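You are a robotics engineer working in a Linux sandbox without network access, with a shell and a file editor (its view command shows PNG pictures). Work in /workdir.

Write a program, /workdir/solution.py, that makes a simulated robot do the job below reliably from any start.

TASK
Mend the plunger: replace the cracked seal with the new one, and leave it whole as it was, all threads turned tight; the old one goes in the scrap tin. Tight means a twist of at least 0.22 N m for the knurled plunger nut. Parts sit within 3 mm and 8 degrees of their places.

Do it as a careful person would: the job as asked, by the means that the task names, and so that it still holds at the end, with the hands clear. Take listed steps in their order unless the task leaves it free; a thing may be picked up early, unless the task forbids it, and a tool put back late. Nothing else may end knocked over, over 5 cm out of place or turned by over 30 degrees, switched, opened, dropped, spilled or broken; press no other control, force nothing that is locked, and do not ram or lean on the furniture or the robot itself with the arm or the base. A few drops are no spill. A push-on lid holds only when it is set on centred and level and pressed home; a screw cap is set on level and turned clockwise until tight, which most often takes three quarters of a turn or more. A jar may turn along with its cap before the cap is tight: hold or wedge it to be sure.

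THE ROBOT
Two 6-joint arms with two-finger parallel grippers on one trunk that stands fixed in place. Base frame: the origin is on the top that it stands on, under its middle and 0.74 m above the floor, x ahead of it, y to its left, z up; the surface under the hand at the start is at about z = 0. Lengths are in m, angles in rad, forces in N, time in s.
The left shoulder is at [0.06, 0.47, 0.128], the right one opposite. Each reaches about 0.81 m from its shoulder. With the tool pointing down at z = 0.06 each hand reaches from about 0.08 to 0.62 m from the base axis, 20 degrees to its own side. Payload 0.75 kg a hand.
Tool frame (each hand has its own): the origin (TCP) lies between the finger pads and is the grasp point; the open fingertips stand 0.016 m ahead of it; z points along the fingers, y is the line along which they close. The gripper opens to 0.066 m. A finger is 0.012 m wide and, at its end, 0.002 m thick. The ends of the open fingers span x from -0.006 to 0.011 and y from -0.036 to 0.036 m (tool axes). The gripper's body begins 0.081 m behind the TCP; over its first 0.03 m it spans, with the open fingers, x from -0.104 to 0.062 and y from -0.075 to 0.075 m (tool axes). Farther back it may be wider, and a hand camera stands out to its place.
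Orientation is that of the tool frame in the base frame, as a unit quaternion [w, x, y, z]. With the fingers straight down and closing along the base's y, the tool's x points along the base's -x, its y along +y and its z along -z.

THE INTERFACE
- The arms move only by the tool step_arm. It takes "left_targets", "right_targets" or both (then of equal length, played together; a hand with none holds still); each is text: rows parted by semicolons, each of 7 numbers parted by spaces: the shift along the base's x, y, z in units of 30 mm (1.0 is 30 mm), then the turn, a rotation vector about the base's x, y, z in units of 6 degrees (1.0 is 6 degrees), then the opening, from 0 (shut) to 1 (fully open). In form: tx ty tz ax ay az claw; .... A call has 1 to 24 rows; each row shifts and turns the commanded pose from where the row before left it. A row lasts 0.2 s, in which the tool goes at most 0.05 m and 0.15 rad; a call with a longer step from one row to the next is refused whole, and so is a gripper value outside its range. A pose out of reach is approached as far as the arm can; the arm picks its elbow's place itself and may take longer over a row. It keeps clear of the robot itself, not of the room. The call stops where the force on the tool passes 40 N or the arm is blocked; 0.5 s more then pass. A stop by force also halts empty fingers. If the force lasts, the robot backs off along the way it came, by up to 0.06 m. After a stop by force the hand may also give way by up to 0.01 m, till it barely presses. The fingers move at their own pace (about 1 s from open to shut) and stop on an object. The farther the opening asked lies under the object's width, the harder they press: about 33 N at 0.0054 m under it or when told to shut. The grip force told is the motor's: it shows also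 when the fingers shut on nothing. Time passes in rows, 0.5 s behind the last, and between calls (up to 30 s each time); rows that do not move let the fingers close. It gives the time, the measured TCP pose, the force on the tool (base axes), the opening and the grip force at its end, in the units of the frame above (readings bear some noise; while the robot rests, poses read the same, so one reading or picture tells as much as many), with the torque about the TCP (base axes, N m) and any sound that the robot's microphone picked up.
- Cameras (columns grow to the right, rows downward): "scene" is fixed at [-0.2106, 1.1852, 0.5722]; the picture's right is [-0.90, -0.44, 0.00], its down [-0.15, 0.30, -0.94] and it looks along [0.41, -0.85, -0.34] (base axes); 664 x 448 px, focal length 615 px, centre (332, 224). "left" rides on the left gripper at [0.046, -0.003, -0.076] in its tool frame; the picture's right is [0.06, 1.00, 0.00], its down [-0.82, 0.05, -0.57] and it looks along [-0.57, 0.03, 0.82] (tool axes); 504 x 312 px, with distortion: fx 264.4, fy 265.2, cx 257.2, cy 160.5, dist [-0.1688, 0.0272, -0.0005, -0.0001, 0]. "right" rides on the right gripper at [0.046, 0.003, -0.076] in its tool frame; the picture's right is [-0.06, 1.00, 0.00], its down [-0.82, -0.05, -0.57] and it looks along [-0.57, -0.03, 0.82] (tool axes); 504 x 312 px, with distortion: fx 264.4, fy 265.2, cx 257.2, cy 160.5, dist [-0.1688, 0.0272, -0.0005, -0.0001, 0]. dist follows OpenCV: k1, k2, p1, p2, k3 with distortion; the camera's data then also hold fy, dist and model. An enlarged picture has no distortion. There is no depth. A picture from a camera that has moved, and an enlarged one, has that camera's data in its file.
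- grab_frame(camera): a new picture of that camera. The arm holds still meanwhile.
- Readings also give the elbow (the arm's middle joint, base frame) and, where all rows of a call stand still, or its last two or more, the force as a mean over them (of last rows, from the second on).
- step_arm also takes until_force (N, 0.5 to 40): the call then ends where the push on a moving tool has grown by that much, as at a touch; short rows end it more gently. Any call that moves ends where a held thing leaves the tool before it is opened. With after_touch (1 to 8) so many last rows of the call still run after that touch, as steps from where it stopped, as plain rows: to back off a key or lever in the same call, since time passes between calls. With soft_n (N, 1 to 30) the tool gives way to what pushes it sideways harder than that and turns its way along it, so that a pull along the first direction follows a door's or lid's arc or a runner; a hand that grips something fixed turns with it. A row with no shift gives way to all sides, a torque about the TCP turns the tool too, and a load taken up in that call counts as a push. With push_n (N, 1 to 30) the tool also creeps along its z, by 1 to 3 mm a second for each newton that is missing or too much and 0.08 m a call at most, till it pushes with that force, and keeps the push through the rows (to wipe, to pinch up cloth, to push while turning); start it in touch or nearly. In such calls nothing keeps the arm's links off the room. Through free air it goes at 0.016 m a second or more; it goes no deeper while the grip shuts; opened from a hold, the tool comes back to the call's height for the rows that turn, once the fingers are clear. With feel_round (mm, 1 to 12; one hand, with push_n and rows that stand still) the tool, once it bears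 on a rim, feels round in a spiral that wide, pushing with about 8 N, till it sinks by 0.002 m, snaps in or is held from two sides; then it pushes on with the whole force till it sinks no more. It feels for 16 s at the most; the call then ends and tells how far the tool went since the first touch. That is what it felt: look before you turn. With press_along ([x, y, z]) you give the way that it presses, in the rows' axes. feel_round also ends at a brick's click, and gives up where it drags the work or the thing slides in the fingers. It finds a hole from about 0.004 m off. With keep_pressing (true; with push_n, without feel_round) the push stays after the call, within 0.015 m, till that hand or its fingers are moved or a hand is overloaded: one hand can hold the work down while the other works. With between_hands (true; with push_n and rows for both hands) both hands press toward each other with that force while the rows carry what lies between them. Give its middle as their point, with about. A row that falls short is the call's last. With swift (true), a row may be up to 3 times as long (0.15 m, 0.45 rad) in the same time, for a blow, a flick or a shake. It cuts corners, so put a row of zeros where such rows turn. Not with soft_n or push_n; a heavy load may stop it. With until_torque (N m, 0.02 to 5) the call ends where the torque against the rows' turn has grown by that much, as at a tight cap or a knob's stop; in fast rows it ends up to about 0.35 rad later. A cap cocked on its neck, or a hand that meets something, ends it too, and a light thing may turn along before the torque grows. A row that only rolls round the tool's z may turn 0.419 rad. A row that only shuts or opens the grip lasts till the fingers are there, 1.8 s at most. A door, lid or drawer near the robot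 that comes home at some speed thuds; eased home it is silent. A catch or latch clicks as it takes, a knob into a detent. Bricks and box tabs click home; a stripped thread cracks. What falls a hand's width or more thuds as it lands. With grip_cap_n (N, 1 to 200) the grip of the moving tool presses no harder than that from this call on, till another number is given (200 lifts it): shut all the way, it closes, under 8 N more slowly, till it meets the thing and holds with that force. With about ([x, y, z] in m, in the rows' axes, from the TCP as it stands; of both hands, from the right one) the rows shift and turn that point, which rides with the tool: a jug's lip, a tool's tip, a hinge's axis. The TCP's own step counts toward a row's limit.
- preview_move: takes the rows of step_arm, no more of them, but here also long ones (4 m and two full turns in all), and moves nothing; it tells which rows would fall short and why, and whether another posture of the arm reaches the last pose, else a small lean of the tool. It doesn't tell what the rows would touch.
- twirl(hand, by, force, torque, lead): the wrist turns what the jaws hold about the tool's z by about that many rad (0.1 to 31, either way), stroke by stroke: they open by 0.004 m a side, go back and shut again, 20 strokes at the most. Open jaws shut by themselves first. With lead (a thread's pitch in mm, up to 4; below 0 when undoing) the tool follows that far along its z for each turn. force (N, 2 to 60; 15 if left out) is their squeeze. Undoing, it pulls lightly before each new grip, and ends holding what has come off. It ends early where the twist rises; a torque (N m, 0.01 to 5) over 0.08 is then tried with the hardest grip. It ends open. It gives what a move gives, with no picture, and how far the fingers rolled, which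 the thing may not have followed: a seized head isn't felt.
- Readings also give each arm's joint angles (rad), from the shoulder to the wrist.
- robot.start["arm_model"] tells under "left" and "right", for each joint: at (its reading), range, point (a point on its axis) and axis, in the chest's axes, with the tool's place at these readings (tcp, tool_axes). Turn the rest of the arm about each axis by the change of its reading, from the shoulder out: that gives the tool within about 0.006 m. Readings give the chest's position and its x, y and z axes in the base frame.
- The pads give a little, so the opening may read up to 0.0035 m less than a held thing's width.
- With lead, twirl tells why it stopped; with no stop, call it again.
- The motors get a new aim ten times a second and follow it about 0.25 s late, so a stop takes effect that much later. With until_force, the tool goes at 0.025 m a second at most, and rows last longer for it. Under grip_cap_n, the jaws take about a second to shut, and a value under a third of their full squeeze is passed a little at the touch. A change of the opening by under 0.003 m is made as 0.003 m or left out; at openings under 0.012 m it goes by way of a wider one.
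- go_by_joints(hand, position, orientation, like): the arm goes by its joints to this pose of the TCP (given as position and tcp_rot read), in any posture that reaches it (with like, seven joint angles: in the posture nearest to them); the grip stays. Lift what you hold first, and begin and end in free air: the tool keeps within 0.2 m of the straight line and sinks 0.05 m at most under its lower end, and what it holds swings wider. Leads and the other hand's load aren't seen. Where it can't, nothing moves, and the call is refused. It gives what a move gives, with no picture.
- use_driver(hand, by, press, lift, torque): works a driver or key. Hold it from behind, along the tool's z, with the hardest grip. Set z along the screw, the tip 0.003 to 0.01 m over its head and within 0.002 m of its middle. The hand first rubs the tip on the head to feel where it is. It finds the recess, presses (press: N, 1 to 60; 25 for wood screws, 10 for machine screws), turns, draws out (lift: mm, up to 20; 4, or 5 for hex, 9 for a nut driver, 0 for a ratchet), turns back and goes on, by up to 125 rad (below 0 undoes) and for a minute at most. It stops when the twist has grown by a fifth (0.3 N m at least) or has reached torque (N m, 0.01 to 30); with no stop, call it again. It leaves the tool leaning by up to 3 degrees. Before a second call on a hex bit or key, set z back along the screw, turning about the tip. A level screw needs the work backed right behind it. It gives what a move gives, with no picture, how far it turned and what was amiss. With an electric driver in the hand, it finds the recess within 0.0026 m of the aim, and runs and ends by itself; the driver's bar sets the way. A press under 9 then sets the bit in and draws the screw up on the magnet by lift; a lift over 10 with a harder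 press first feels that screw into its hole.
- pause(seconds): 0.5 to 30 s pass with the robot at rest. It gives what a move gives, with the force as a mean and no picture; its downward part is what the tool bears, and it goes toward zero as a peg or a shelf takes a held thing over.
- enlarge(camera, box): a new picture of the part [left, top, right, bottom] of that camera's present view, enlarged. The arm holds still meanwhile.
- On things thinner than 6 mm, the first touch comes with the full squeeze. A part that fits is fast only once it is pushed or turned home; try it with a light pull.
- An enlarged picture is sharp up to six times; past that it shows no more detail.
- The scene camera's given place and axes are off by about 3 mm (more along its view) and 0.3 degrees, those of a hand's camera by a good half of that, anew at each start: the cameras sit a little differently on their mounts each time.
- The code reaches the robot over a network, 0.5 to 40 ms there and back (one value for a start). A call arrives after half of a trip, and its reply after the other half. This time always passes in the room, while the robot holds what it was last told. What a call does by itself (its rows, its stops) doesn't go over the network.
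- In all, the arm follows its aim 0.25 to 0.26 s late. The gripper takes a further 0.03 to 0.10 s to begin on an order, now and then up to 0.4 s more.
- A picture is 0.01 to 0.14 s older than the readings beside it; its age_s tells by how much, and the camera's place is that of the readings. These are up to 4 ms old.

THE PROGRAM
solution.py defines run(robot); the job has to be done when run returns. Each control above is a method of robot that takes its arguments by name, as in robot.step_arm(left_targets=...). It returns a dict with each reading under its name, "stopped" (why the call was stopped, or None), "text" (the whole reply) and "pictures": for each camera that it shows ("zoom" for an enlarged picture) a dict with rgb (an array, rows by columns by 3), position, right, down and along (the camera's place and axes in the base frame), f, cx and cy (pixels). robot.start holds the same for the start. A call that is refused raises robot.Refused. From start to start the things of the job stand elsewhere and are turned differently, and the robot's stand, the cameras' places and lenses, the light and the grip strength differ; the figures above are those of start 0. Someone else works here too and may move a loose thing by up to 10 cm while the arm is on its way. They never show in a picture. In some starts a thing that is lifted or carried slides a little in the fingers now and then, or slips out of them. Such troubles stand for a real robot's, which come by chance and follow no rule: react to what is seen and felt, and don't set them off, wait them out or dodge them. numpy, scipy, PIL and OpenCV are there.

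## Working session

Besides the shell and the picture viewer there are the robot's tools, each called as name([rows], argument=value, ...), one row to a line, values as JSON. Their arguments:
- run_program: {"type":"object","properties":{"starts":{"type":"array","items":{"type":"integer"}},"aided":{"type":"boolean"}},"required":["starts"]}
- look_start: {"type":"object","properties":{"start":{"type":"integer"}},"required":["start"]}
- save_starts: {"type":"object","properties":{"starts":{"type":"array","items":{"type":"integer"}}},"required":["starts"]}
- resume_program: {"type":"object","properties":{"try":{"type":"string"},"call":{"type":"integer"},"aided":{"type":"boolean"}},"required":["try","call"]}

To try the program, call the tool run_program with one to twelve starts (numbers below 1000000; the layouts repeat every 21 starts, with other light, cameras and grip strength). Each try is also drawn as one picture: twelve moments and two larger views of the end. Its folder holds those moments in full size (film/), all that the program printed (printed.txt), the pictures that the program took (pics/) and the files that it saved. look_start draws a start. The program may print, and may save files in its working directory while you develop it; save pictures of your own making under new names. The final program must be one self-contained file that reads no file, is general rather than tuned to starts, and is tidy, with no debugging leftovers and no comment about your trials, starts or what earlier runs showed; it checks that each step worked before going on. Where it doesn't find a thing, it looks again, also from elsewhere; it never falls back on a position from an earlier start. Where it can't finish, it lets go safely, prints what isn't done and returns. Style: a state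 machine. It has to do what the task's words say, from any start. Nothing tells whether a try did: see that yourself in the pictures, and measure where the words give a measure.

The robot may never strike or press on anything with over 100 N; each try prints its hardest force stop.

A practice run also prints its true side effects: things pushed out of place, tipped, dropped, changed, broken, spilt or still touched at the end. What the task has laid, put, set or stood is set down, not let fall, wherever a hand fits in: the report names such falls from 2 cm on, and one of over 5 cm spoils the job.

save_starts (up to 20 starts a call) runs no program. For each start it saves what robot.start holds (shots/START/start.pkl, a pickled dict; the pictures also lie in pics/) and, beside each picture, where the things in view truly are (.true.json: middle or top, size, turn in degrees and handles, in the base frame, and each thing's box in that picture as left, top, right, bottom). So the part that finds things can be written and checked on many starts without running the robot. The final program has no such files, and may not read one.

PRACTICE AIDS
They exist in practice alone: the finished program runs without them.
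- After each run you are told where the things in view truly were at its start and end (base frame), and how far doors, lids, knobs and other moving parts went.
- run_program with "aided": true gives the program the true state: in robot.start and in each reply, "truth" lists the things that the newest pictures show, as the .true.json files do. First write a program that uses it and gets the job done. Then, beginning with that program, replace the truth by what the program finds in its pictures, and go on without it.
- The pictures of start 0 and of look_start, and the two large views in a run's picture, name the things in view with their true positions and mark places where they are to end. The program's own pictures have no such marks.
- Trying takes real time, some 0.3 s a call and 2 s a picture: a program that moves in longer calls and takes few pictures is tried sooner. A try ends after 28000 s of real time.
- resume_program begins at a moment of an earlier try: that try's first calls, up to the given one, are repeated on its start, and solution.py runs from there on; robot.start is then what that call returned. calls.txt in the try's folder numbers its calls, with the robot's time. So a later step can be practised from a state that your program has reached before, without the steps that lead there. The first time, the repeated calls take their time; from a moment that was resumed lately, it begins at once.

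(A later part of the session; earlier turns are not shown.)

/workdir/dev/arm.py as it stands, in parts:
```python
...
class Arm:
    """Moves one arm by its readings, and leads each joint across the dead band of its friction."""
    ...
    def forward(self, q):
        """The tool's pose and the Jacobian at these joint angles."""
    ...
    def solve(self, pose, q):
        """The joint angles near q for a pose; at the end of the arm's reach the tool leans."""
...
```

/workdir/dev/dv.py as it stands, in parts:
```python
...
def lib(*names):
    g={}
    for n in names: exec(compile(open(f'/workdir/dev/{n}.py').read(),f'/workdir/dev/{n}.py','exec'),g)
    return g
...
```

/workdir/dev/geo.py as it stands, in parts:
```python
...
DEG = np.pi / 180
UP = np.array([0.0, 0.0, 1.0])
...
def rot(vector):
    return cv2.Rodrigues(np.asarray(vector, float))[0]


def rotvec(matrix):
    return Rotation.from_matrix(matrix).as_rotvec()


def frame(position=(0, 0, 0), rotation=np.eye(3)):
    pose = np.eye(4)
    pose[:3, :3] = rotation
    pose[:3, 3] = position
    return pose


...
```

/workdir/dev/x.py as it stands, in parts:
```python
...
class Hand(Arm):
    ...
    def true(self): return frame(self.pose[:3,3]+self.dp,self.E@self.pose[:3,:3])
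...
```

```bash
cd /workdir; cat dev/job.py; cat dev/h.py
```

```text
# ---------------------------------------------------------------- the job

PITCH = 2 * MM
NUT_FREE = 0.1276
SWING = 2.8
BEARS, TIGHT, TIGHT_ENOUGH = 0.16, 0.47, 0.38
REACH = 0.56


class Part:
    """grip: how high over its foot the fingertips go; seat: its foot's height on the rod."""

    def __init__(self, name, shape, colour, width, grip, seat):
        self.name, self.shape, self.colour = name, shape, colour
        self.width, self.grip, self.seat = width * MM, grip * MM, seat * MM
        self.height, self.foot = self.seat, None

    def seated(self):
        return abs(self.height - self.seat) < 3.5 * MM


class Job:
    """The state machine: each state is a method that returns the next one."""

    SETBACKS = 14

    def __init__(self, robot):
        self.robot = robot
        self.left = self.hand = Hand(robot, "left", (0.22, 0.36, 0.24))
        self.right = Hand(robot, "right", (0.2, -0.32, 0.26))
        self.old = Part("cracked seal", SEAL, "grey", 51, 3.5, 56)
        self.new = Part("new seal", SEAL, "orange", 51, 7, 56)
        self.nut = Part("nut", NUT, "grey", 34, 2, 115)
        kept = [Part("spacer", SPACER, "brass", 40, 15, 60), Part("upper seal", SEAL, "orange", 51, 3.5, 86),
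                Part("follower", FOLLOWER, "brass", 28, 14.5, 90), self.nut]
        self.stack, self.mended = [self.old] + kept, [self.new] + kept
        self.table = Table()
        self.part = self.tin = None
        self.tight = self.binned = False
        self.setbacks = 0

    def run(self, state):
        while state:
            try:
                state = state()
            except (Setback, self.robot.Refused) as setback:
                print(f"Setback in {state.__name__}: {setback}")
                self.setbacks += 1
                if state == self.give_up:
                    return
                state = self.recover if self.setbacks <= self.SETBACKS else self.give_up

    # ------------------------------------------------------------ states

    def survey(self):
        self.right.jump(self.right.rest)
        self.left.jump((0.14, 0.1, 0.24))
        self.find_stand()
        self.seek(self.new, np.array([0.35, 0.38, 0]))
        return self.choose

    def choose(self):
        """Picks the next step from where the parts are."""
        in_order = self.stack == self.mended[:len(self.stack)]
        in_order = in_order and all(part.seated() or part is self.nut for part in self.stack)
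        wanted = (self.mended[len(self.stack):] + [self.old])[0] if in_order else None
        if self.hand.load:
            if self.hand.load is not wanted or self.hand is not self.worker(wanted):
                return self.put_aside
            return self.put_in_tin if wanted is self.old else self.thread_on
        if not in_order:
            return self.undo_nut if self.stack[-1] is self.nut else self.lift_off
        if wanted is self.old and not self.tight:
            return self.tighten
        self.part = wanted
        return self.finish if self.binned and self.tight else self.fetch

    def undo_nut(self):
        """Turns the nut off its thread; the last stroke begins well before the end and goes past it."""
        hand, nut = self.use(self.left), self.nut
        self.part, self.tight = nut, False
        self.hover()
        for _ in range(16):
            before = nut.height
            foot = self.take_nut(-SWING)
            to_go = (NUT_FREE - (nut.height + before) / 2) / PITCH * 2 * np.pi
            turn = 2 * SWING if to_go < 3.8 else min(2 * SWING, to_go - 2.2)
            hand.roll(turn - SWING)
            nut.height = min(nut.height + turn / (2 * np.pi) * PITCH, NUT_FREE)
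            if to_go < 3.8 and self.nut_comes_off(foot):
                self.stack.pop()
                hand.face_ahead()
                return self.choose
            hand.load = None
        raise Setback("the nut does not come off")

    def lift_off(self):
        hand, part = self.use(self.left), self.stack[-1]
        self.part = part
        hand.grip(part.width + 16 * MM)
        foot = self.on_rod(self.hover(), part)
        if foot is None:
            raise Setback(f"the {part.name} does not show on the rod")
        self.reach_for(hand.around(foot, part.grip))
        hand.take(part, foot)
        hand.go(hand.carrying(self.axis(ROD_TOP + 0.014)), pace=0.01, free=False)
        self.stack.pop()
        return self.choose

    def put_aside(self):
        hand, part = self.hand, self.hand.load
        for _ in range(4):
            spot = self.free_spot(part)
            hand.travel(hand.carrying(spot + UP * 0.07))
            self.look()
            if self.room_at(spot, part) > part.shape.radius() + 0.012:
                break
        self.set_down(spot)
        if not self.confirm(part):
            raise Setback(f"the {part.name} does not stand where it was put")
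        return self.choose

    def fetch(self):
        """Picks up the wanted part; if its hand cannot reach it, the other one brings it nearer."""
        part = self.part
        worker = self.worker(part)
        hand = self.use(worker if worker.reach(part.foot) < REACH else self.other(worker))
        hand.grip(part.width + 16 * MM)
        if part is self.old and hand is worker and self.tin is None:
            self.find_tin()
        for _ in range(4):
            if self.confirm(part):
                break
            self.seek(part, part.foot)
            if hand.reach(part.foot) > REACH:
                return self.choose
        else:
            raise Setback(f"the {part.name} does not show from near by")
        self.reach_for(hand.around(part.foot, part.grip, self.grip_yaw(part)))
        hand.take(part, part.foot)
        hand.lift(hand.place()[2, 3] + 0.03, pace=0.015)
        self.look()
        return self.choose

    def thread_on(self):
        """Brings the load's hole over the rod and lowers it to its seat, or the nut to its thread."""
        hand, part = self.hand, self.hand.load
        self.hover()
        for _ in range(6):
            self.line_up()
            if self.start_nut() if part is self.nut else self.slip_over():
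                break
            hand.go(hand.carrying(self.axis(ROD_TOP + 0.008)), pace=0.01, free=False)
        else:
            raise Setback(f"the {part.name} does not go onto the rod")
        if part is not self.nut:
            foot = self.foot() * [1, 1, 0] + UP * (part.seat - 3 * MM)
            hand.go(hand.carrying(foot), pace=0.01, free=False)
        part.height = max(part.seat, self.foot()[2])
        hand.release()
        self.stack.append(part)
        if part is not self.nut and self.on_rod(self.hover(), part) is None:
            raise Setback(f"the {part.name} does not show on the rod")
        return self.choose

    def tighten(self):
        """Runs the nut down its thread; the last of the way goes in steps, with the twist read after each."""
        hand, nut = self.use(self.left), self.nut
        self.part = nut
        if np.linalg.norm(hand.place()[:3, 3] - self.axis(nut.height)) > 0.03:
            self.hover()
        for _ in range(14):
            self.take_nut(SWING)
            self.bear_down(2 * MM)
            free = (nut.height - nut.seat) / PITCH * 2 * np.pi - 3.2
            stiff = free > 0.3 and hand.roll(max(SWING - free, -SWING), until_torque=BEARS)["stopped"]
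            tight = not stiff and self.pull_tight()
            nut.height = max(nut.seat, nut.height - (SWING - hand.q[5]) / (2 * np.pi) * PITCH)
            hand.release()
            if tight or stiff:
                if self.on_rod(self.hover(), nut) is None:
                    raise Setback("the nut does not show on the rod")
                if not nut.seated():
                    return self.undo_nut
                self.tight = tight
                return self.choose
        raise Setback("the nut does not come tight")

    def put_in_tin(self):
        hand, part = self.hand, self.hand.load
        if self.tin is None:
            self.find_tin()
        for _ in range(5):
            middle = self.tin[:3, 3]
            hand.travel(hand.carrying(middle + UP * 0.07))
            if not self.sight_tin(self.look(close=False), self.tin, 0.15):
                self.find_tin()
            elif np.linalg.norm(self.tin[:3, 3] - middle) < 0.012:
                break
        else:
            raise Setback("the scrap tin does not show from above")
        self.set_down(self.tin[:3, 3] + UP * 4 * MM)
        if not self.confirm(part) or np.linalg.norm((part.foot - self.tin[:3, 3])[:2]) > 0.045:
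            raise Setback(f"the {part.name} does not lie in the tin")
        self.binned = True
        return self.choose

    def recover(self):
        """Gets the hand clear, and finds out whether the part in work is held, on the rod or loose."""
        hand, part = self.hand, self.part
        hand.note(self.robot.pause(seconds=1.0))
        at_rod = hand.stand is not None and np.linalg.norm((hand.place() - hand.stand)[:2, 3]) < 0.03
        if hand.load and (not hand.holds(hand.load) or hand.load in self.stack):
            hand.release()
        if not hand.load:
            hand.grip(0.066)
        hand.lift(max(hand.place()[2, 3], (ROD_TOP + 0.02 if at_rod else 0.06) + hand.depth()), pace=0.015, free=False)
        hand.face_ahead()
        hand.jump(hand.pose[:3, 3] + UP * 0.01)
        if self.left.stand is None or self.new.foot is None:
            return self.survey
        if at_rod and part and not hand.load and self.stack[-1:] != [part]:
            self.stack.append(part)
        if at_rod and part and not hand.load and self.on_rod(self.hover(), part) is None:
            self.stack.pop()
            part.foot = self.axis(0)
        return self.choose

    def finish(self):
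        self.retire(self.hand)
        print("Done: the new seal is in, the nut is tight and the cracked seal lies in the tin.")

    def give_up(self):
        """Sets down what is held, takes the hand away and tells what is left to do."""
        missing = [part.name for part in self.mended if part not in self.stack]
        undone = ([f"fit the {name}" for name in missing] + ["tighten the nut"] * (not self.tight)
                  + ["put the cracked seal in the tin"] * (not self.binned))
        print("Not done:", ", ".join(undone))
        hand = self.hand
        if hand.load and hand.load not in self.stack and hand.holds(hand.load):
            spot = self.free_spot(hand.load)
            hand.travel(hand.carrying(spot + UP * 0.05))
            self.set_down(spot)
        hand.grip(0.066)
        hand.lift(0.17)
        hand.face_ahead()
        self.retire(hand)

    # ------------------------------------------------------------ sharing out the work

    def worker(self, part):
        return self.right if part is self.old else self.left

    def other(self, hand):
        return self.left if hand is self.right else self.right

    def retire(self, hand):
        hand.travel(frame(hand.rest, fingers_down()))

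    def use(self, hand):
        """Makes this the working hand, with the other out of its way."""
        if hand is not self.hand:
            self.retire(self.hand)
            self.hand = hand
        if hand.stand is None:
            self.find_stand()
        return hand

    # ------------------------------------------------------------ looking

    def look(self, close=True):
        view = self.hand.look(close)
        if self.hand is self.left:
            self.table.note(view)
        return view

    def facing(self, point, distance, height):
        """The tool's pose that far from a point, on its shoulder's side, with the camera facing it."""
        way = unit((point - self.hand.points[0]) * [1, 1, 0])
        return frame(point * [1, 1, 0] - way * distance + UP * height, fingers_down(np.arctan2(way[1], way[0])))

    def viewpoints(self, near):
        """Poses to search from, those that best show this point first."""
        side = 1 if self.hand is self.left else -1
        places = [np.array([x, side * y, 0.2]) for x in (0.14, 0.26, 0.38) for y in np.arange(-0.02, 0.56, 0.11)]
        places.sort(key=lambda place: np.linalg.norm(place[:2] + [0.12, 0] - near[:2]))
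        return [frame(place, fingers_down()) for place in places if self.hand.reach(place) < 0.53]

    def plunger(self, parts):
        shape = STAND
        for part in parts:
            shape = shape.plus(part.shape, part.height)
        return shape

    def find_stand(self):
        """Looks for the stand's plate, from farther off when need be, and fits the whole stand there."""
        hand = self.hand
        known = hand.stand if hand.stand is not None else self.other(hand).stand
        poses = self.viewpoints(np.array([0.4, 0.1]) if known is None else known[:3, 3])[:8]
        poses.insert(0, None if known is None else self.facing(known[:3, 3], 0.19, 0.21))
        for count in range(10):
            pose = poses.pop(0) if poses else None
            if pose is not None:
                hand.travel(pose)
            view = self.look(close=False)
            score, square = find_square(view, "grey", 0.07, 0.014)
            if score < 0.3:
                continue
            shape, spread = self.plunger(self.stack), [0.02, 0.02, 0.01, 0.06, 0.06, 0.1]
            fit = best_fit(view, shape, [inv(view.eye) @ square], spread, (0.03, 0.03), UP * 0.03)
            turned = [fit.pose @ frame(rotation=rot(UP * quarter * np.pi / 2)) for quarter in range(4)]
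            fit = max((Fit(view, shape, pose, spread, 4, UP * 0.03) for pose in turned), key=lambda fit: fit.support)
            if fit.support > 0.75 and fit.count > 300:
                return hand.learn(view, fit.pose)
            if count % 2 == 0:
                poses.insert(0, self.facing(square[:3, 3], 0.16, 0.21))
        raise Setback("the stand is not to be seen")

    def sight(self, view):
        """Fits the stand near where it was last seen, leaving out the part in work."""
        hand = self.hand
        pose = inv(view.eye) @ hand.stand
        settled = [part for part in self.stack if part is not self.part]
        screens = [(part.shape, pose @ frame(UP * part.height)) for part in self.stack
                   if part is self.part and part is not hand.load]
        tilt = 0.004 if hand.load else 0.01
        fit = best_fit(view, self.plunger(settled), [pose], [5 * MM, 5 * MM, 3 * MM, tilt, tilt, 0.04],
                       (0.1, 0.1), UP * 0.14, screens)
        if fit.support < 0.62 or fit.count < 70:
            return False
        hand.learn(view, fit.pose)
        return True

    def hover(self):
        """Goes over the rod, makes sure of the stand's place from there and returns that picture."""
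        hand = self.hand
        for _ in range(5):
            over = self.axis(ROD_TOP + 0.016)
            if np.linalg.norm((hand.place()[:3, 3] - over)[:2]) < 0.012 and hand.place()[2, 3] < over[2]:
                hand.lift(over[2] + hand.depth(), pace=0.02)
< truncated lines 343-382 >
...ape is not SEAL:
            return (blue < -0.4) == (part.colour == "brass")
        return (red - blue > 0.6) == (part.colour == "orange")

    def seek(self, part, near):
        """Searches the table for a part that no other known part accounts for."""
        for pose in self.viewpoints(near):
            self.hand.travel(pose)
            view = self.look(close=False)
            for score, foot in find_rings(view, part.shape, 5 * MM, TOP, 1.5 * MM, 4):
                others = [other.foot for other in self.loose() if other is not part and other.shape is part.shape
                          and other.colour == part.colour]
                if (score > 0.33 and self.colour_fits(view, part, foot)
                        and all(np.linalg.norm((foot - other)[:2]) > 0.035 for other in others)):
                    part.foot = foot
                    return
        raise Setback(f"the {part.name} is not to be seen")

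    def confirm(self, part):
        """Looks at a loose part from just above it, and notes exactly where it stands."""
        hand = self.hand
        for _ in range(3):
            aimed = part.foot
            hand.travel(hand.around(aimed, 0.05, self.grip_yaw(part)))
            view = self.look()
            area = [aimed[:2] - 0.05, aimed[:2] + 0.05]
            found = [find_rings(view, part.shape, aimed[2] + more, area, 1 * MM, 1)[0] for more in (0, -7 * MM, 7 * MM)]
            poses = [inv(view.eye) @ frame(foot) for _, foot in sorted(found, key=lambda ring: -ring[0])]
            fit = best_fit(view, part.shape, poses, [3 * MM, 3 * MM, 5 * MM, 0.015, 0.015, 1e-5], (0.01, 0.01))
            foot = (view.eye @ fit.pose)[:3, 3]
            if fit.support < 0.62 or fit.count < 40 or not self.colour_fits(view, part, foot):
                return False
            part.foot = foot
            if np.linalg.norm((foot - aimed)[:2]) < 0.012:
                return True
        return False

    def sight_tin(self, view, pose, reach):
        """Fits the tin's rim near a pose; it counts only where that fixes the tin's place both ways."""
        fit = best_fit(view, TIN, [inv(view.eye) @ pose], [0.02, 0.02, 0.002, 0.01, 0.01, 0.15], (reach, reach))
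        if fit.support < 0.8 or fit.count < 30 or fit.doubt[:2].max() > 3 * MM:
            return False
        self.tin = view.eye @ fit.pose
        self.tin[2, 3] = 0
        return True

    def find_tin(self):
        for pose in self.viewpoints(np.array([0.35, -0.1]) if self.tin is None else self.tin[:3, 3]):
            self.hand.travel(pose)
            view = self.look(close=False)
            score, square = find_square(view, "red", 0.065, 0.02)
            if score > 0.25 and self.sight_tin(view, square, 0.15):
                return
        raise Setback("the scrap tin is not to be seen")

    # ------------------------------------------------------------ room on the table

    def room(self, part):
        taken = [(other.foot, other.shape.radius()) for other in self.loose() if other is not part]
        return self.table.room(taken + [(self.axis(0), 0.085)])

    def room_at(self, spot, part):
        return self.room(part).flat[np.linalg.norm(self.table.points - spot, axis=-1).argmin()]

    def free_spot(self, part):
        """A bare place within reach; within both hands' reach if the part is the other hand's to take."""
        points = self.table.points
        shared = part is self.old or self.hand is self.right
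        wish = np.array([0.2, -0.01, 0]) if shared else self.axis(0) + [-0.16, 0.04, 0]
        cost = np.linalg.norm(points - wish, axis=-1) + 20 * np.maximum(0.05 - self.room(part), 0)
        cost += 20 * np.maximum(0.13 - points[..., 0], 0)
        for hand in (self.left, self.right) if shared else (self.hand,):
            cost += 20 * np.maximum(np.linalg.norm(points[..., :2] - hand.points[0, :2], axis=-1) - 0.53, 0)
        return points.reshape(-1, 3)[cost.argmin()].copy()

    def grip_yaw(self, part):
        """The least turn of the tool that keeps its body off the rod and its fingers off other things."""
        things = [(other.foot, other.shape.radius()) for other in self.loose() if other is not part]
        things.append((self.axis(0), 0.026))

        def overlap(yaw):
            back = fingers_down(yaw).T
            x, y, _ = back @ (self.axis(0) - part.foot)
            total = max(0, min(x + 0.125, 0.082 - x, 0.095 - abs(y)))
            for middle, radius in things:
                x, y, _ = back @ (middle - part.foot)
                total += max(0, min(radius + 0.014 - abs(x), part.width / 2 + radius + 0.024 - abs(y)))
            return total + 0.001 * abs(yaw)

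        return min(np.arange(-90, 91, 15) * DEG, key=overlap)

    # ------------------------------------------------------------ handling

    def reach_for(self, pose, across=1.2 * MM):
        goal = self.hand.reading(pose)
        if np.linalg.norm(self.hand.miss(goal)[:3]) > 6 * MM:
            self.hand.move(goal, pace=0.015)
        self.hand.settle(goal, across)

    def set_down(self, spot):
        hand = self.hand
        hand.go(hand.carrying(spot - UP * 4 * MM), pace=0.012, free=False)
        part = hand.load
        hand.release()
        part.foot[2] = spot[2]

    def line_up(self):
        """Brings the load's hole just over the rod's end, and checks that in a picture."""
        hand = self.hand
        for _ in range(4):
            self.reach_for(hand.carrying(self.axis(ROD_TOP + 5 * MM)), 0.5 * MM)
            if not self.sight(self.look()):
                raise Setback("the stand does not show past the load")
            if np.linalg.norm((self.foot() - self.axis(0))[:2]) < 0.9 * MM:
                return

    def slip_over(self):
        hand = self.hand
        for depth in (7 * MM, 11 * MM):
            hand.go(hand.carrying(self.axis(ROD_TOP - depth)), pace=0.004, free=False)
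            if self.foot()[2] < ROD_TOP - 4 * MM:
                return True
        return False

    def start_nut(self):
        """Sets the nut on the rod's end and gives it the first turn without letting go."""
        hand = self.hand
        hand.roll(SWING)
        self.sight(self.look())
        self.reach_for(hand.carrying(self.axis(ROD_TOP + 3 * MM), hand.yaw()), 0.5 * MM)
        hand.go(hand.carrying(self.axis(NUT_FREE - 3 * MM), hand.yaw()), pace=0.004, free=False)
        stopped = hand.roll(-SWING, 0.3, until_torque=0.15)["stopped"]
        seen = self.sight(self.look())
        off = self.foot() - self.axis(NUT_FREE)
        if seen and not stopped and np.linalg.norm(off[:2]) < 1.5 * MM and off[2] < 0.6 * MM:
            return True
        hand.roll(SWING)
        return False

    def take_nut(self, angle):
        """With open jaws, turns the wrist to this angle; then grips the nut on the wrist's axis."""
        hand, nut = self.hand, self.nut
        hand.grip(nut.width + 16 * MM)
        hand.roll(angle)
        view = self.look()
        foot = self.on_rod(view, nut) if self.sight(view) else None
        if foot is None:
            raise Setback("the nut does not show on the rod")
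        self.reach_for(hand.around(foot, -2 * MM, hand.yaw(), 0.5 * MM), 0.9 * MM)
        hand.take(nut, foot)
        return foot

    def nut_comes_off(self, foot):
        """Lifts the nut a little and sees whether the stand has stayed behind."""
        hand = self.hand
        height, rise = hand.place()[2, 3], hand.rise
        hand.lift(height + 0.012, pace=0.006, free=False)
        if self.sight(self.look()) and self.foot()[2] > NUT_FREE + 4 * MM:
            hand.lift(ROD_TOP + 0.016 + hand.depth(), pace=0.02)
            return True
        hand.rise = rise
        hand.lift(height, pace=0.006, free=False)
        return False

    def bear_down(self, depth):
        self.hand.lift(self.hand.place()[2, 3] - depth, free=False)

    def pull_tight(self):
        """Turns on till the twist reads tight, or has come near that before the fingers slid."""
        hand, most, strained = self.hand, 0.0, 0
        while hand.aim[5] > 0.01 - SWING and most < TIGHT and strained < 14:
            step = 0.04 if most > BEARS else 0.18
            most = max(most, hand.roll(hand.aim[5] - step)[hand.name + "_wrist_torque"][2])
            strained += most > BEARS
        if strained:
            hand.roll(hand.q[5])
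        return most >= TIGHT or (strained == 14 and most > TIGHT_ENOUGH)


def run(robot):
    job = Job(robot)
    job.run(job.survey)


# ================================================================ DEV HARNESS
import pickle, os, time, sys
STATES='survey choose undo_nut lift_off put_aside fetch thread_on tighten put_in_tin recover finish give_up turn_over'.split(); STATES=[s for s in STATES if hasattr(Job,s)]
np.set_printoptions(precision=1, suppress=True, linewidth=200)
LOG=[]; OUT=[]; DEV=dict(calls=0,truth=[],t=0,state='',pic=None)
def say(*a):
    OUT.append(f"[{DEV['calls']} {DEV['t']:.0f}s] "+' '.join(str(x) for x in a))
class Spy:
    def __init__(s,robot): s.r=robot; s.start=robot.start; s.Refused=robot.Refused
    def __getattr__(s,n):
        def call(**k):
            DEV['calls']+=1
            r=getattr(s.r,n)(**k)
            if r.get('pictures'): DEV['pic']=list(r['pictures'].values())[0]; DEV['truth']=r.get('truth') or []
            DEV['t']=r.get('time_s',DEV['t'])
            ex=[l for l in r['text'].split('\n') if 'ound' in l or 'stopped' in l]
            if ex and n!='enlarge' and n!='grab_frame': say('  !!',ex)
            return r
        return call
def tr(*names):
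    return ' '.join(f"{t['name'][-6:]}{[round(c*1000) for c in t['centre']]}"+(f"t{t['tilt']}" if t['tilt'] else '') for t in DEV['truth'] if 'centre' in t and any(n in t['name'] for n in names) and 'size' in t)
def wrap(cls,name,after):
    f=getattr(cls,name)
    def g(self,*a,**k):
        r=f(self,*a,**k); after(self,r,*a,**k); return r
    g.__name__=name; setattr(cls,name,g)
_look=Hand.look
def look_(self,close=True):
    n=len(LOG); LOG.append(dict(tag=f"{DEV['state']} {DEV['calls']+1}",fits=[]))
    try: return _look(self,close)
    finally:
        p=dict(DEV['pic']); p['jpg']=cv2.imencode('.png',np.asarray(p.pop('rgb')))[1]
        LOG[n].update(pic=p,pose=self.pose,place=self.place(),gap=self.gap,mount=self.mount,truth=DEV['truth'],hand=self.name,hold=self.hold,load=self.load and self.load.name,stand=self.stand,q=self.q)
Hand.look=look_
_best=best_fit
def best_fit(view,shape,poses,*a,**k):
    f=_best(view,shape,poses,*a,**k); DEV['fit']=f
    if LOG and hasattr(f,'marks'): LOG[-1]['fits'].append(dict(px=f.marks[0].astype(np.float32),found=f.found,pose=f.pose,start=poses[0],support=f.support,who=sys._getframe(1).f_code.co_name))
    return f
def fs(): return f"s{DEV['fit'].support:.2f}/{DEV['fit'].count}"
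wrap(Hand,'inspect',lambda h,r,v: say('   hold',h.hold[:3,3]*1000,h.hold[:2,2]/DEG,fs(),'gap',h.gap))
wrap(Job,'sight',lambda j,r,v: say('   sight',r,fs(),j.hand.stand[:2,3]*1000,'rise',round(j.hand.rise*1000,1),j.hand.offsets[3:]/DEG,*(['foot',(j.foot()-j.axis(0))*1000] if j.hand.load else []),tr('stand',j.part.name.split()[-1] if j.hand.load else 'zzz')))
wrap(Job,'on_rod',lambda j,r,v,p: say('   on_rod',p.name,None if r is None else (r-j.axis(0))*1000,fs()))
wrap(Job,'confirm',lambda j,r,p: say('   confirm',p.name,r,p.foot*1000,fs(),tr(p.name.split()[-1])))
wrap(Job,'seek',lambda j,r,p,n: say('   seek',p.name,p.foot*1000,tr(p.name.split()[-1])))
wrap(Job,'find_stand',lambda j,r: say('   find_stand',j.hand.name,j.hand.stand[:2,3]*1000,fs(),j.hand.offsets[3:]/DEG,round(j.hand.rise*1000,1),tr('stand')))
wrap(Job,'find_tin',lambda j,r: say('   find_tin',j.tin[:2,3]*1000,tr('tin')))
wrap(Job,'sight_tin',lambda j,r,*a: say('   sight_tin',r,fs(),DEV['fit'].doubt[:2]*1000,None if j.tin is None else j.tin[:2,3]*1000,tr('tin')))
wrap(Job,'free_spot',lambda j,r,p: say('   spot',r*1000,round(j.room_at(r,p)*1000)))
wrap(Job,'slip_over',lambda j,r: say('   slip_over',r,(j.foot()-j.axis(0))*1000,j.hand.lead()*1000))
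wrap(Job,'start_nut',lambda j,r: say('   start_nut',r,(j.foot()-j.axis(0))*1000))
wrap(Job,'pull_tight',lambda j,r: say('   pull_tight',r))
wrap(Hand,'take',lambda h,r,p,f: say('   take',p.name,h.hold[:3,3]*1000,h.gap,h.reply[h.name+'_finger_force']))
_rel=Hand.release
def rel_(h):
    say('   release',h.load.name,(h.place()@h.hold)[:3,3]*1000,'lead',h.lead()*1000); _rel(h)
Hand.release=rel_
wrap(Arm,'roll',lambda h,r,*a,**k: h.gap<.04 and say('   roll',round(h.q[5],2),'T',r[h.name+'_wrist_torque'][2],h.place()[:3,3]*1000))
_settle=Arm.settle
def settle_(h,goal,*a,**k):
    m=h.miss(goal)[:3]*1000; c=DEV['calls']; r=_settle(h,goal,*a,**k); say('   settle',m,'->',h.miss(goal)[:3]*1000,r,DEV['calls']-c); return r
Arm.settle=settle_
def freeze(o,memo):
    if isinstance(o,Spy): return ('@robot',)
    if isinstance(o,Shape): return ('@shape',[k for k,v in globals().items() if v is o][0])
    if isinstance(o,(Job,Hand,Part,Table)):
        if id(o) in memo: return ('@ref',id(o))
        memo[id(o)]=1; return ('@obj',id(o),type(o).__name__,{k:freeze(v,memo) for k,v in o.__dict__.items() if k!='reply'})
    if isinstance(o,list): return [freeze(v,memo) for v in o]
    return o
def thaw(o,memo,robot):
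    if isinstance(o,list): return [thaw(v,memo,robot) for v in o]
    if isinstance(o,tuple) and o and isinstance(o[0],str):
        if o[0]=='@robot': return robot
        if o[0]=='@shape': return globals()[o[1]]
        if o[0]=='@ref': return memo[o[1]]
        if o[0]=='@obj':
            x=memo[o[1]]=object.__new__(globals()[o[2]]); x.__dict__.update({k:thaw(v,memo,robot) for k,v in o[3].items()}); return x
    return o
CK={}
def state_wrap(name):
    f=getattr(Job,name)
    def g(self):
        DEV['state']=name
        if name!='choose':
            CK[DEV['calls']]=pickle.dumps((name,freeze(self,{}))); say(name.upper(),self.part and self.part.name)
        try: return f(self)
        except Exception as e: say('SETBACK',repr(e)); raise
    g.__name__=name; setattr(Job,name,g)
for _n in STATES: state_wrap(_n)
def run(robot):
    spy=Spy(robot); t0=time.process_time()
    try:
        if 'scene' in robot.start.get('pictures',{}) and robot.start.get('time_s',0)==0:
            job=Job(spy); state=job.survey; pickle.dump(robot.start,open('start.pkl','wb'))
        else:
            d,c=open('/workdir/dev/resume.txt').read().split(); DEV['calls']=int(c)
            spy.start=pickle.load(open(f'/workdir/runs/{d}/start.pkl','rb')); pickle.dump(spy.start,open('start.pkl','wb'))
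            name,fz=pickle.loads(pickle.load(open(f'/workdir/runs/{d}/ck.pkl','rb'))[int(c)]); job=thaw(fz,{},spy); state=getattr(job,name)
        if 'experiment' in globals(): experiment(job,state)
        else: job.run(state)
    finally:
        pickle.dump(LOG,open('log.pkl','wb')); pickle.dump(CK,open('ck.pkl','wb')); open('out.txt','w').write('\n'.join(OUT)+'\n')
        print('cpu',round(time.process_time()-t0),'looks',len(LOG))
```

```bash
cd /workdir; sed -n 338,385p dev/job.py; cat dev/dv.py dev/ed.py; cat /tmp/p.sh /tmp/show.py; ls runs; cat dev/exp8.py; nproc; free -g
```

```text
        hand = self.hand
        for _ in range(5):
            over = self.axis(ROD_TOP + 0.016)
            if np.linalg.norm((hand.place()[:3, 3] - over)[:2]) < 0.012 and hand.place()[2, 3] < over[2]:
                hand.lift(over[2] + hand.depth(), pace=0.02)
            if abs(hand.yaw()) > 1.6 or abs(hand.q[5]) > 2.2:
                hand.face_ahead()
            hand.travel(hand.carrying(over) if hand.load else hand.around(over, 4 * MM))
            view = self.look()
            if not self.sight(view):
                self.find_stand()
            elif np.linalg.norm(self.axis(over[2]) - over) < 0.012:
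                return view
        raise Setback("the stand does not show from above")

    def axis(self, height):
        return self.hand.stand[:3, 3] + UP * height

    def foot(self):
        return (self.hand.place() @ self.hand.hold)[:3, 3]

    def on_rod(self, view, part):
        """The foot of the top part on the rod, if the picture shows it there; notes its height."""
        stand = inv(view.eye) @ self.hand.stand
        heights = [part.height] + list(np.arange(part.seat, ROD_TOP + 2 * MM, 2 * MM))
        spread = [0.7 * MM, 0.7 * MM, 2 * MM, 0.01, 0.01, 1e-5]
        fit = best_fit(view, part.shape, [stand @ frame(UP * height) for height in heights], spread, (0.004, 0.004),
                       screens=[(self.plunger(self.stack[:-1]), stand)])
        if fit.support < 0.6 or fit.count < 30:
            return None
        foot = (view.eye @ fit.pose)[:3, 3]
        part.height = foot[2]
        return foot

    def loose(self):
        return [part for part in self.mended + [self.old]
                if part not in self.stack and part is not self.hand.load and part.foot is not None]

    def colour_fits(self, view, part, foot):
        radius = 0.5 * (part.width / 2 + 9 * MM)
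        turns = np.linspace(0, 2 * np.pi, 24, endpoint=False)
        ring = foot + np.c_[radius * np.cos(turns), radius * np.sin(turns), np.full(24, part.shape.face())]
        pixels = view.pixels(apply(inv(view.eye), ring))
        red, blue = np.median(view.sample(view.hues, pixels), axis=0)
        if part.shape is not SEAL:
            return (blue < -0.4) == (part.colour == "brass")
        return (red - blue > 0.6) == (part.colour == "orange")

import numpy as np, cv2, json, pickle
from PIL import Image
from scipy.spatial.transform import Rotation as Rot
np.set_printoptions(precision=2,suppress=True,linewidth=200)
def loadpic(base):
    d=json.load(open(base+'.json')); d['rgb']=np.array(Image.open(base+'.png').convert('RGB'))
    for k in ['position','right','down','along']: d[k]=np.array(d[k])
    return d
def proj(d,P):
    R=np.stack([d['right'],d['down'],d['along']],1)
    Q=(np.atleast_2d(P)-d['position'])@R
    return Q[:,:2]/Q[:,2:]*[d['f'],d.get('fy',d['f'])]+[d['cx'],d['cy']]
def mosaic(ims,cols,path,scale=1):
    h=max(i.shape[0] for i in ims);w=max(i.shape[1] for i in ims)
    rows=(len(ims)+cols-1)//cols
    W=np.zeros((h*rows,w*cols,3),np.uint8)
    for j,i in enumerate(ims): W[(j//cols)*h:(j//cols)*h+i.shape[0],(j%cols)*w:(j%cols)*w+i.shape[1]]=i
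    if scale!=1: W=cv2.resize(W,None,fx=scale,fy=scale,interpolation=cv2.INTER_AREA if scale<1 else cv2.INTER_CUBIC)
    Image.fromarray(W).save(path)
def lib(*names):
    g={}
    for n in names: exec(compile(open(f'/workdir/dev/{n}.py').read(),f'/workdir/dev/{n}.py','exec'),g)
    return g
def draw(view,fits,K=2,gamma=0.7,crop=None):
    im=(255*(view.rgb/255.)**gamma).astype(np.uint8).copy()
    im[view.free==0]=im[view.free==0]//2+np.array([0,0,60],np.uint8)
    im=cv2.resize(im,None,fx=K,fy=K,interpolation=cv2.INTER_CUBIC)
    for f in fits:
        if not hasattr(f,'marks'): continue
        for p,ok in zip(f.marks[0],f.found):
            q=(p+0.5)*K-0.5
            cv2.circle(im,(int(round(q[0]*16)),int(round(q[1]*16))),16,(0,255,0) if ok else (255,0,0),-1,cv2.LINE_AA,4)
    if crop: im=im[crop[1]*K:crop[3]*K,crop[0]*K:crop[2]*K]
    return im
def toolpose(r,h='left'):
    w=r[h+'_tcp_rot']; T=np.eye(4); T[:3,:3]=Rot.from_quat([*w[1:],w[0]]).as_matrix(); T[:3,3]=r[h+'_position']; return T
def rebuild(G,e):
    p=dict(e['pic']); p['rgb']=cv2.imdecode(p.pop('jpg'),1)
    v=G['View'](p); v.eye=e['place']@G['inv'](e['mount'])
    for s in (-1,1): v.cover(G['apply'](e['mount'],G['finger_hull'](e['gap'],s)),0.008*v.focal[0])
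    if e['load']:
        sh={'nut':'NUT','spacer':'SPACER','follower':'FOLLOWER'}.get(e['load'],'SEAL')
        v.cover(G['apply'](e['mount']@e['hold'],G[sh].hull()),0.01*v.focal[0])
    return v
def sub(f,a,b,n=1):
    f='/workdir/dev/'+f; s=open(f).read(); assert s.count(a)>=1,(f,a); assert n!=1 or s.count(a)==1,(f,a,s.count(a)); open(f,'w').write(s.replace(a,b))
def between(f,a,b,new):
    f='/workdir/dev/'+f; s=open(f).read(); i=s.index(a); j=s.index(b,i); open(f,'w').write(s[:i]+new+s[j:])
p () 
{ 
    awk -v a=$2 -v b=$3 '{c=substr($1,2)+0; if(c>=a&&c<=b) print}' runs/$1/out.txt | grep -v '!!' | cut -c1-${4:-165}
}
import pickle,sys,cv2,numpy as np
d=sys.argv[1]; L=pickle.load(open(f'/workdir/runs/{d}/log.pkl','rb'))
want=[int(a) for a in sys.argv[2:]]
tiles=[]
for e in L:
    c=int(e['tag'].split()[-1])
    if c not in want or 'pic' not in e: continue
    im=cv2.imdecode(e['pic']['jpg'],1)[...,::-1].copy()
    s=640/im.shape[1]; im=cv2.resize(im,None,fx=s,fy=s)
    cols=[(0,255,0),(255,255,0),(0,255,255),(255,0,255)]
    for i,f in enumerate(e['fits']):
        for p,ok in zip(f['px'],f['found']):
            cv2.circle(im,(int((p[0]+.5)*s),int((p[1]+.5)*s)),1,cols[i%4] if ok else (0,0,255),-1)
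    cv2.putText(im,e['tag']+' '+' '.join(f"{f['who']}{f['support']:.2f}" for f in e['fits']),(4,14),0,0.45,(255,255,255),1)
    tiles.append(cv2.resize(im,(640,396)))
if len(tiles)%2 and len(tiles)>1: tiles.append(tiles[0]*0)
im=tiles[0] if len(tiles)==1 else np.vstack([np.hstack(tiles[i:i+2]) for i in range(0,len(tiles),2)])
cv2.imwrite('/tmp/show.png',im)
003_start12
004_start12
005_start13
006_start13
007_start12
008_start12
009_start12
010_start10
010_start13
010_start15
010_start17
010_start20
010_start4
010_start7
010_start8
011_start13
011_start8
012_start12
012_start13
012_start7
013_start0
013_start1
013_start13
013_start2
013_start3
013_start4
013_start5
013_start6
013_start8
013_start9
def roll(A,d,n=1,**k):
    aims=[A.aim+np.eye(6)[5]*d*(i+1)/n for i in range(n)]
    return A.send(aims,turn_most=.41,**k)
def main(robot):
    A=Hand(robot,'left')
    robot.step_arm(right_targets=';'.join(['-0.1 -1 0 0 0 0 1']*5))
    t=truth(robot.start,'plunger stand'); S=np.array([*t['centre'][:2],0]); W=frame(S,rot(UP*t['yaw']*DEG))
    A.to(S+[-0.05,0,.2],fine=False); A.sight(A.look('over'),stack(5),W,30)
    A.to(S+[0,0,.16]); A.sight(A.look('abovez',BOX),stack(5),W)
    A.to(S+[0.0,0,.128],pace=.01); A.grip(0); q0=A.q[5]
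    def show(): return f"{A.q[5]-q0:.3f}/{(A.aim-A.q)[5]*1000:.0f}/{A.reply['left_wrist_torque'][2]:.2f}"
    print('grip',A.reply['left_finger_force'],A.gap)
    s=[]
    for d in [.01]*4+[.04]*6+[.15]*5: roll(A,d); s.append(show())
    print('undo',*s); s=[]
    roll(A,1.0,4); roll(A,-1.0,4); print(show())
    r=roll(A,-2.0,20,until_torque=0.12); print('stop',show(),r['stopped'],extra(r),A.true()[:3,3]*1000,r['time_s'])
    for i in range(3): A.send([A.aim]); print(show(),A.true()[:3,3]*1000)
    for d in [-.04]*30:
        r=roll(A,d); s.append(show()+''.join(e for e in extra(r) if 'ound' in e or 'crack' in e))
    print('tight',*s)
    print(tell(A.robot.grab_frame(camera='left'),'knurled plunger nut','plunger stand'))
    A.grip(.05); print(show())
    for p in [S+[0,0,.16],S+[0,0,.18]]: A.to(p,fine=False); print(A.trim*1000)
    for l in LOG[:2]:
        v=View(l['pic']); v0=View(robot.start['pictures']['left'])
        print('picture pose',((v.pose@inv(v0.pose)@Arm(robot,'left').pose)[:3,3]-l['pose'][:3,3])*1000,l['pic']['position'],l['pic'].get('age_s'))
2
               total        used        free      shared  buff/cache   available
Mem:               3           0           3           0           0           3
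Swap:              0           0           0
```

View /workdir/start0/pics/000_scene.png

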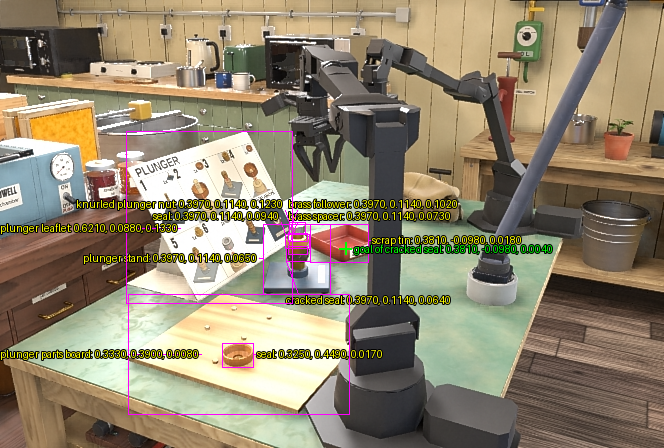

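```bash
cd /workdir; cat > /tmp/k1.py <<'E'
import sys; sys.path.insert(0,'/workdir/dev')
from dv import *
G=lib('geo','vis','find','arm'); globals().update(G)
class R: pass
r=R(); r.start=pickle.load(open('/workdir/runs/013_start13/start.pkl','rb'))
Arm.LEAST_ELBOW=0.62
A=Arm(r,'left'); print(A.limits.T, A.points, A.home_pose[:3,3], A.q)
FLIP=np.diag([-1.,1,-1])
att=lambda yaw,lean: rot(UP*yaw)@rot([0,-lean,0])@FLIP
b=-0.8; d=np.array([np.cos(b),np.sin(b),0]); S=A.points[0]*[1,1,0]
def ik(reach,z,dy,lean):
    T=frame(S+d*reach+UP*z,att(b+dy,lean)); q=A.solve(T,np.array([b,0.4,1.3,0,1.3,dy*-1]))
    F=A.forward(q)[0]; return q,np.linalg.norm((F-T)[:3,3])*1000,np.linalg.norm(rotvec(F[:3,:3]@T[:3,:3].T))/DEG
for z in (0.03,0.08,0.13,0.14,0.15,0.16,0.18):
    print(z,[ (rr,round(ik(rr,z,0,0)[0][2],2),round(ik(rr,z,0,0)[2],1)) for rr in (0.52,0.53,0.54,0.55,0.56,0.57,0.58)])
for lean in (52,40,-32):
  print('lean',lean)
  for rr in (0.25,0.3,0.35,0.4,0.45,0.5,0.55,0.6):
    print(rr,*[f"| {dy}: "+' '.join(f'{v:.2f}' for v in ik(rr,0.025,dy*DEG,lean*DEG)[0][2:])+f" e{ik(rr,0.025,dy*DEG,lean*DEG)[2]:.0f}" for dy in (0,30,60,90,135)])
E
python3 /tmp/k1.py; ls shots | head -30; python3 - <<'E'
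import json,glob,pickle,numpy as np
for s in range(21):
    try:
        st=pickle.load(open(f'/workdir/shots/{s}/start.pkl','rb'))
    except Exception as e: continue
    T=[]
    for f in glob.glob(f'/workdir/shots/{s}/pics/*.true.json'):
        t=json.load(open(f)); T+= t if isinstance(t,list) else t.get('things',[])
    c=[t['centre'] for t in T if t['name']=='plunger stand']
    if c: print(s,c[0],round(float(np.hypot(c[0][0]-0.06,c[0][1]-0.47)),3))
E
```

```text
[[-3.05 -1.82  0.62 -3.05 -1.83 -3.05]
 [ 3.05  1.22  3.11  3.05  2.2   3.05]] [[0.06 0.47 0.08]
 [0.06 0.47 0.13]
 [0.14 0.38 0.41]
 [0.26 0.23 0.46]
 [0.32 0.15 0.48]
 [0.32 0.15 0.38]] [0.32 0.15 0.29] [0.88 0.21 1.11 0.   1.84 0.88]
0.03 [(0.52, np.float64(1.21), np.float64(0.0)), (0.53, np.float64(1.14), np.float64(0.0)), (0.54, np.float64(1.07), np.float64(0.0)), (0.55, np.float64(0.98), np.float64(0.0)), (0.56, np.float64(0.9), np.float64(0.0)), (0.57, np.float64(0.79), np.float64(0.0)), (0.58, np.float64(0.67), np.float64(0.0))]
0.08 [(0.52, np.float64(1.12), np.float64(0.0)), (0.53, np.float64(1.05), np.float64(0.0)), (0.54, np.float64(0.97), np.float64(0.0)), (0.55, np.float64(0.88), np.float64(0.0)), (0.56, np.float64(0.78), np.float64(0.0)), (0.57, np.float64(0.66), np.float64(0.0)), (0.58, np.float64(0.62), np.float64(2.1))]
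0.13 [(0.52, np.float64(1.0), np.float64(0.0)), (0.53, np.float64(0.92), np.float64(0.0)), (0.54, np.float64(0.82), np.float64(0.0)), (0.55, np.float64(0.71), np.float64(0.0)), (0.56, np.float64(0.62), np.float64(0.9)), (0.57, np.float64(0.62), np.float64(3.6)), (0.58, np.float64(0.62), np.float64(6.4))]
0.14 [(0.52, np.float64(0.97), np.float64(0.0)), (0.53, np.float64(0.88), np.float64(0.0)), (0.54, np.float64(0.78), np.float64(0.0)), (0.55, np.float64(0.66), np.float64(0.0)), (0.56, np.float64(0.62), np.float64(1.9)), (0.57, np.float64(0.62), np.float64(4.6)), (0.58, np.float64(0.62), np.float64(7.3))]
0.15 [(0.52, np.float64(0.93), np.float64(0.0)), (0.53, np.float64(0.84), np.float64(0.0)), (0.54, np.float64(0.74), np.float64(0.0)), (0.55, np.float64(0.62), np.float64(0.2)), (0.56, np.float64(0.62), np.float64(3.0)), (0.57, np.float64(0.62), np.float64(5.7)), (0.58, np.float64(0.62), np.float64(8.4))]
0.16 [(0.52, np.float64(0.89), np.float64(0.0)), (0.53, np.float64(0.8), np.float64(0.0)), (0.54, np.float64(0.69), np.float64(0.0)), (0.55, np.float64(0.62), np.float64(1.4)), (0.56, np.float64(0.62), np.float64(4.1)), (0.57, np.float64(0.62), np.float64(6.8)), (0.58, np.float64(0.62), np.float64(9.5))]
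0.18 [(0.52, np.float64(0.81), np.float64(0.0)), (0.53, np.float64(0.7), np.float64(0.0)), (0.54, np.float64(0.62), np.float64(1.1)), (0.55, np.float64(0.62), np.float64(3.8)), (0.56, np.float64(0.62), np.float64(6.5)), (0.57, np.float64(0.62), np.float64(9.2)), (0.58, np.float64(0.62), np.float64(11.8))]
lean 52
0.25 | 0: 3.02 3.05 0.58 -3.05 e2 | 30: 2.87 -1.73 0.81 2.72 e0 | 60: 2.59 -1.13 1.04 2.63 e0 | 90: 2.32 -0.77 1.27 2.65 e0 | 135: 1.99 -0.38 1.56 2.83 e0
0.3 | 0: 2.85 3.05 0.56 -3.05 e2 | 30: 2.72 -1.84 0.74 2.66 e0 | 60: 2.45 -1.19 1.01 2.54 e0 | 90: 2.15 -0.81 1.29 2.56 e0 | 135: 1.78 -0.40 1.65 2.77 e0
0.35 | 0: 2.68 3.05 0.50 -3.05 e2 | 30: 2.56 -1.87 0.69 2.58 e0 | 60: 2.28 -1.21 1.00 2.44 e0 | 90: 1.96 -0.83 1.32 2.46 e0 | 135: 1.54 -0.43 1.75 2.70 e0
0.4 | 0: 2.51 3.05 0.43 -3.05 e2 | 30: 2.39 -1.84 0.64 2.48 e0 | 60: 2.11 -1.20 0.99 2.33 e0 | 90: 1.76 -0.85 1.36 2.37 e0 | 135: 1.25 -0.46 1.87 2.62 e0
0.45 | 0: 2.33 3.05 0.35 -3.05 e1 | 30: 2.21 -1.77 0.59 2.35 e0 | 60: 1.91 -1.18 1.00 2.21 e0 | 90: 1.52 -0.85 1.42 2.26 e0 | 135: 0.86 -0.51 2.03 2.51 e0
0.5 | 0: 2.13 0.00 -0.26 -0.00 e0 | 30: 2.01 -1.66 0.56 2.18 e0 | 60: 1.70 -1.14 1.01 2.09 e0 | 90: 1.24 -0.85 1.49 2.14 e0 | 135: 0.62 -0.95 2.20 2.30 e25
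0.55 | 0: 1.93 0.00 -0.16 -0.00 e0 | 30: 1.80 -1.51 0.54 1.98 e0 | 60: 1.45 -1.08 1.05 1.94 e0 | 90: 0.86 -0.86 1.59 1.98 e0 | 135: 0.62 -0.62 1.74 2.39 e26
0.6 | 0: 1.70 0.00 -0.05 -0.00 e0 | 30: 1.56 -1.32 0.54 1.75 e0 | 60: 1.14 -1.02 1.10 1.78 e0 | 90: 0.62 -0.89 1.52 1.87 e8 | 135: 0.62 -1.18 1.59 2.38 e50
lean 40
0.25 | 0: 2.90 0.00 -0.13 -0.00 e0 | 30: 2.80 -1.41 0.56 2.21 e0 | 60: 2.59 -0.98 0.88 2.35 e0 | 90: 2.36 -0.69 1.12 2.50 e0 | 135: 2.08 -0.33 1.39 2.78 e0
0.3 | 0: 2.74 0.00 -0.15 -0.00 e0 | 30: 2.64 -1.46 0.51 2.16 e0 | 60: 2.43 -1.01 0.86 2.26 e0 | 90: 2.18 -0.71 1.14 2.42 e0 | 135: 1.88 -0.35 1.47 2.73 e0
0.35 | 0: 2.57 0.00 -0.12 -0.00 e0 | 30: 2.48 -1.43 0.48 2.06 e0 | 60: 2.26 -1.00 0.86 2.17 e0 | 90: 2.00 -0.71 1.18 2.33 e0 | 135: 1.65 -0.36 1.56 2.68 e0
0.4 | 0: 2.39 0.00 -0.06 -0.00 e0 | 30: 2.30 -1.34 0.46 1.92 e0 | 60: 2.08 -0.97 0.87 2.06 e0 | 90: 1.79 -0.71 1.23 2.25 e0 | 135: 1.39 -0.37 1.67 2.62 e0
0.45 | 0: 2.20 -0.00 0.01 0.00 e0 | 30: 2.11 -1.21 0.47 1.75 e0 | 60: 1.87 -0.92 0.90 1.95 e0 | 90: 1.56 -0.70 1.29 2.15 e0 | 135: 1.06 -0.39 1.81 2.54 e0
0.5 | 0: 2.00 -0.00 0.09 -0.00 e0 | 30: 1.91 -1.06 0.49 1.56 e0 | 60: 1.65 -0.87 0.94 1.83 e0 | 90: 1.28 -0.69 1.38 2.05 e0 | 135: 0.62 -0.43 1.96 2.44 e2
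0.55 | 0: 1.78 -0.00 0.19 -0.00 e0 | 30: 1.68 -0.90 0.53 1.37 e0 | 60: 1.39 -0.81 1.01 1.70 e0 | 90: 0.92 -0.68 1.50 1.92 e0 | 135: 0.62 -0.47 1.72 2.42 e18
0.6 | 0: 1.54 -0.00 0.30 -0.00 e0 | 30: 1.42 -0.76 0.60 1.19 e0 | 60: 1.07 -0.75 1.10 1.56 e0 | 90: 0.62 -0.69 1.49 1.82 e7 | 135: 0.62 -0.50 1.48 2.42 e32
lean -32
0.25 | 0: 2.06 0.00 1.37 -0.00 e0 | 30: 2.10 0.20 1.33 0.27 e0 | 60: 2.21 0.40 1.21 0.52 e0 | 90: 2.38 0.61 1.03 0.76 e0 | 135: 2.66 0.95 0.65 1.17 e0
0.3 | 0: 1.85 0.00 1.46 -0.00 e0 | 30: 1.89 0.21 1.41 0.30 e0 | 60: 2.02 0.41 1.26 0.58 e0 | 90: 2.21 0.61 1.05 0.84 e0 | 135: 2.50 0.95 0.62 1.25 e0
0.35 | 0: 1.61 0.00 1.56 -0.00 e0 | 30: 1.66 0.21 1.50 0.33 e0 | 60: 1.81 0.41 1.33 0.64 e0 | 90: 2.02 0.61 1.09 0.92 e0 | 135: 2.33 0.91 0.62 1.35 e0
0.4 | 0: 1.34 0.00 1.68 -0.00 e0 | 30: 1.40 0.22 1.61 0.37 e0 | 60: 1.58 0.41 1.42 0.70 e0 | 90: 1.81 0.60 1.15 0.99 e0 | 135: 2.15 0.85 0.64 1.46 e0
0.45 | 0: 0.98 0.00 1.85 -0.00 e0 | 30: 1.07 0.23 1.76 0.41 e0 | 60: 1.30 0.42 1.53 0.77 e0 | 90: 1.58 0.58 1.22 1.08 e0 | 135: 1.95 0.78 0.68 1.58 e0
0.5 | 0: 0.62 -0.00 1.94 -0.00 e6 | 30: 0.62 0.25 1.95 0.47 e2 | 60: 0.94 0.43 1.68 0.85 e0 | 90: 1.30 0.57 1.31 1.16 e0 | 135: 1.73 0.71 0.74 1.70 e0
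0.55 | 0: 0.62 -0.00 1.70 -0.00 e21 | 30: 0.62 0.27 1.71 0.48 e17 | 60: 0.62 0.45 1.72 0.93 e6 | 90: 0.94 0.55 1.45 1.27 e0 | 135: 1.48 0.63 0.81 1.81 e0
0.6 | 0: 0.62 -0.00 1.46 -0.00 e36 | 30: 0.62 0.28 1.46 0.48 e31 | 60: 0.62 0.48 1.47 0.94 e20 | 90: 0.62 0.56 1.48 1.37 e6 | 135: 1.18 0.56 0.92 1.93 e0
0
1
10
11
12
13
14
15
16
17
18
19
2
20
3
4
5
6
7
8
9
0 [0.397, 0.114, 0.065] 0.49
1 [0.377, 0.162, 0.065] 0.442
2 [0.388, 0.065, 0.065] 0.521
3 [0.403, 0.125, 0.065] 0.486
4 [0.397, 0.109, 0.065] 0.494
5 [0.363, 0.096, 0.065] 0.481
6 [0.428, 0.156, 0.065] 0.484
7 [0.408, 0.081, 0.065] 0.522
8 [0.387, 0.137, 0.065] 0.467
9 [0.407, 0.142, 0.065] 0.477
10 [0.394, 0.141, 0.065] 0.469
11 [0.389, 0.151, 0.065] 0.458
12 [0.381, 0.123, 0.065] 0.473
13 [0.38, 0.04, 0.065] 0.536
14 [0.383, 0.099, 0.065] 0.492
15 [0.399, 0.144, 0.065] 0.47
16 [0.377, 0.131, 0.065] 0.464
17 [0.402, 0.124, 0.065] 0.486
18 [0.394, 0.06, 0.065] 0.529
19 [0.388, 0.066, 0.065] 0.52
20 [0.409, 0.186, 0.065] 0.45
```

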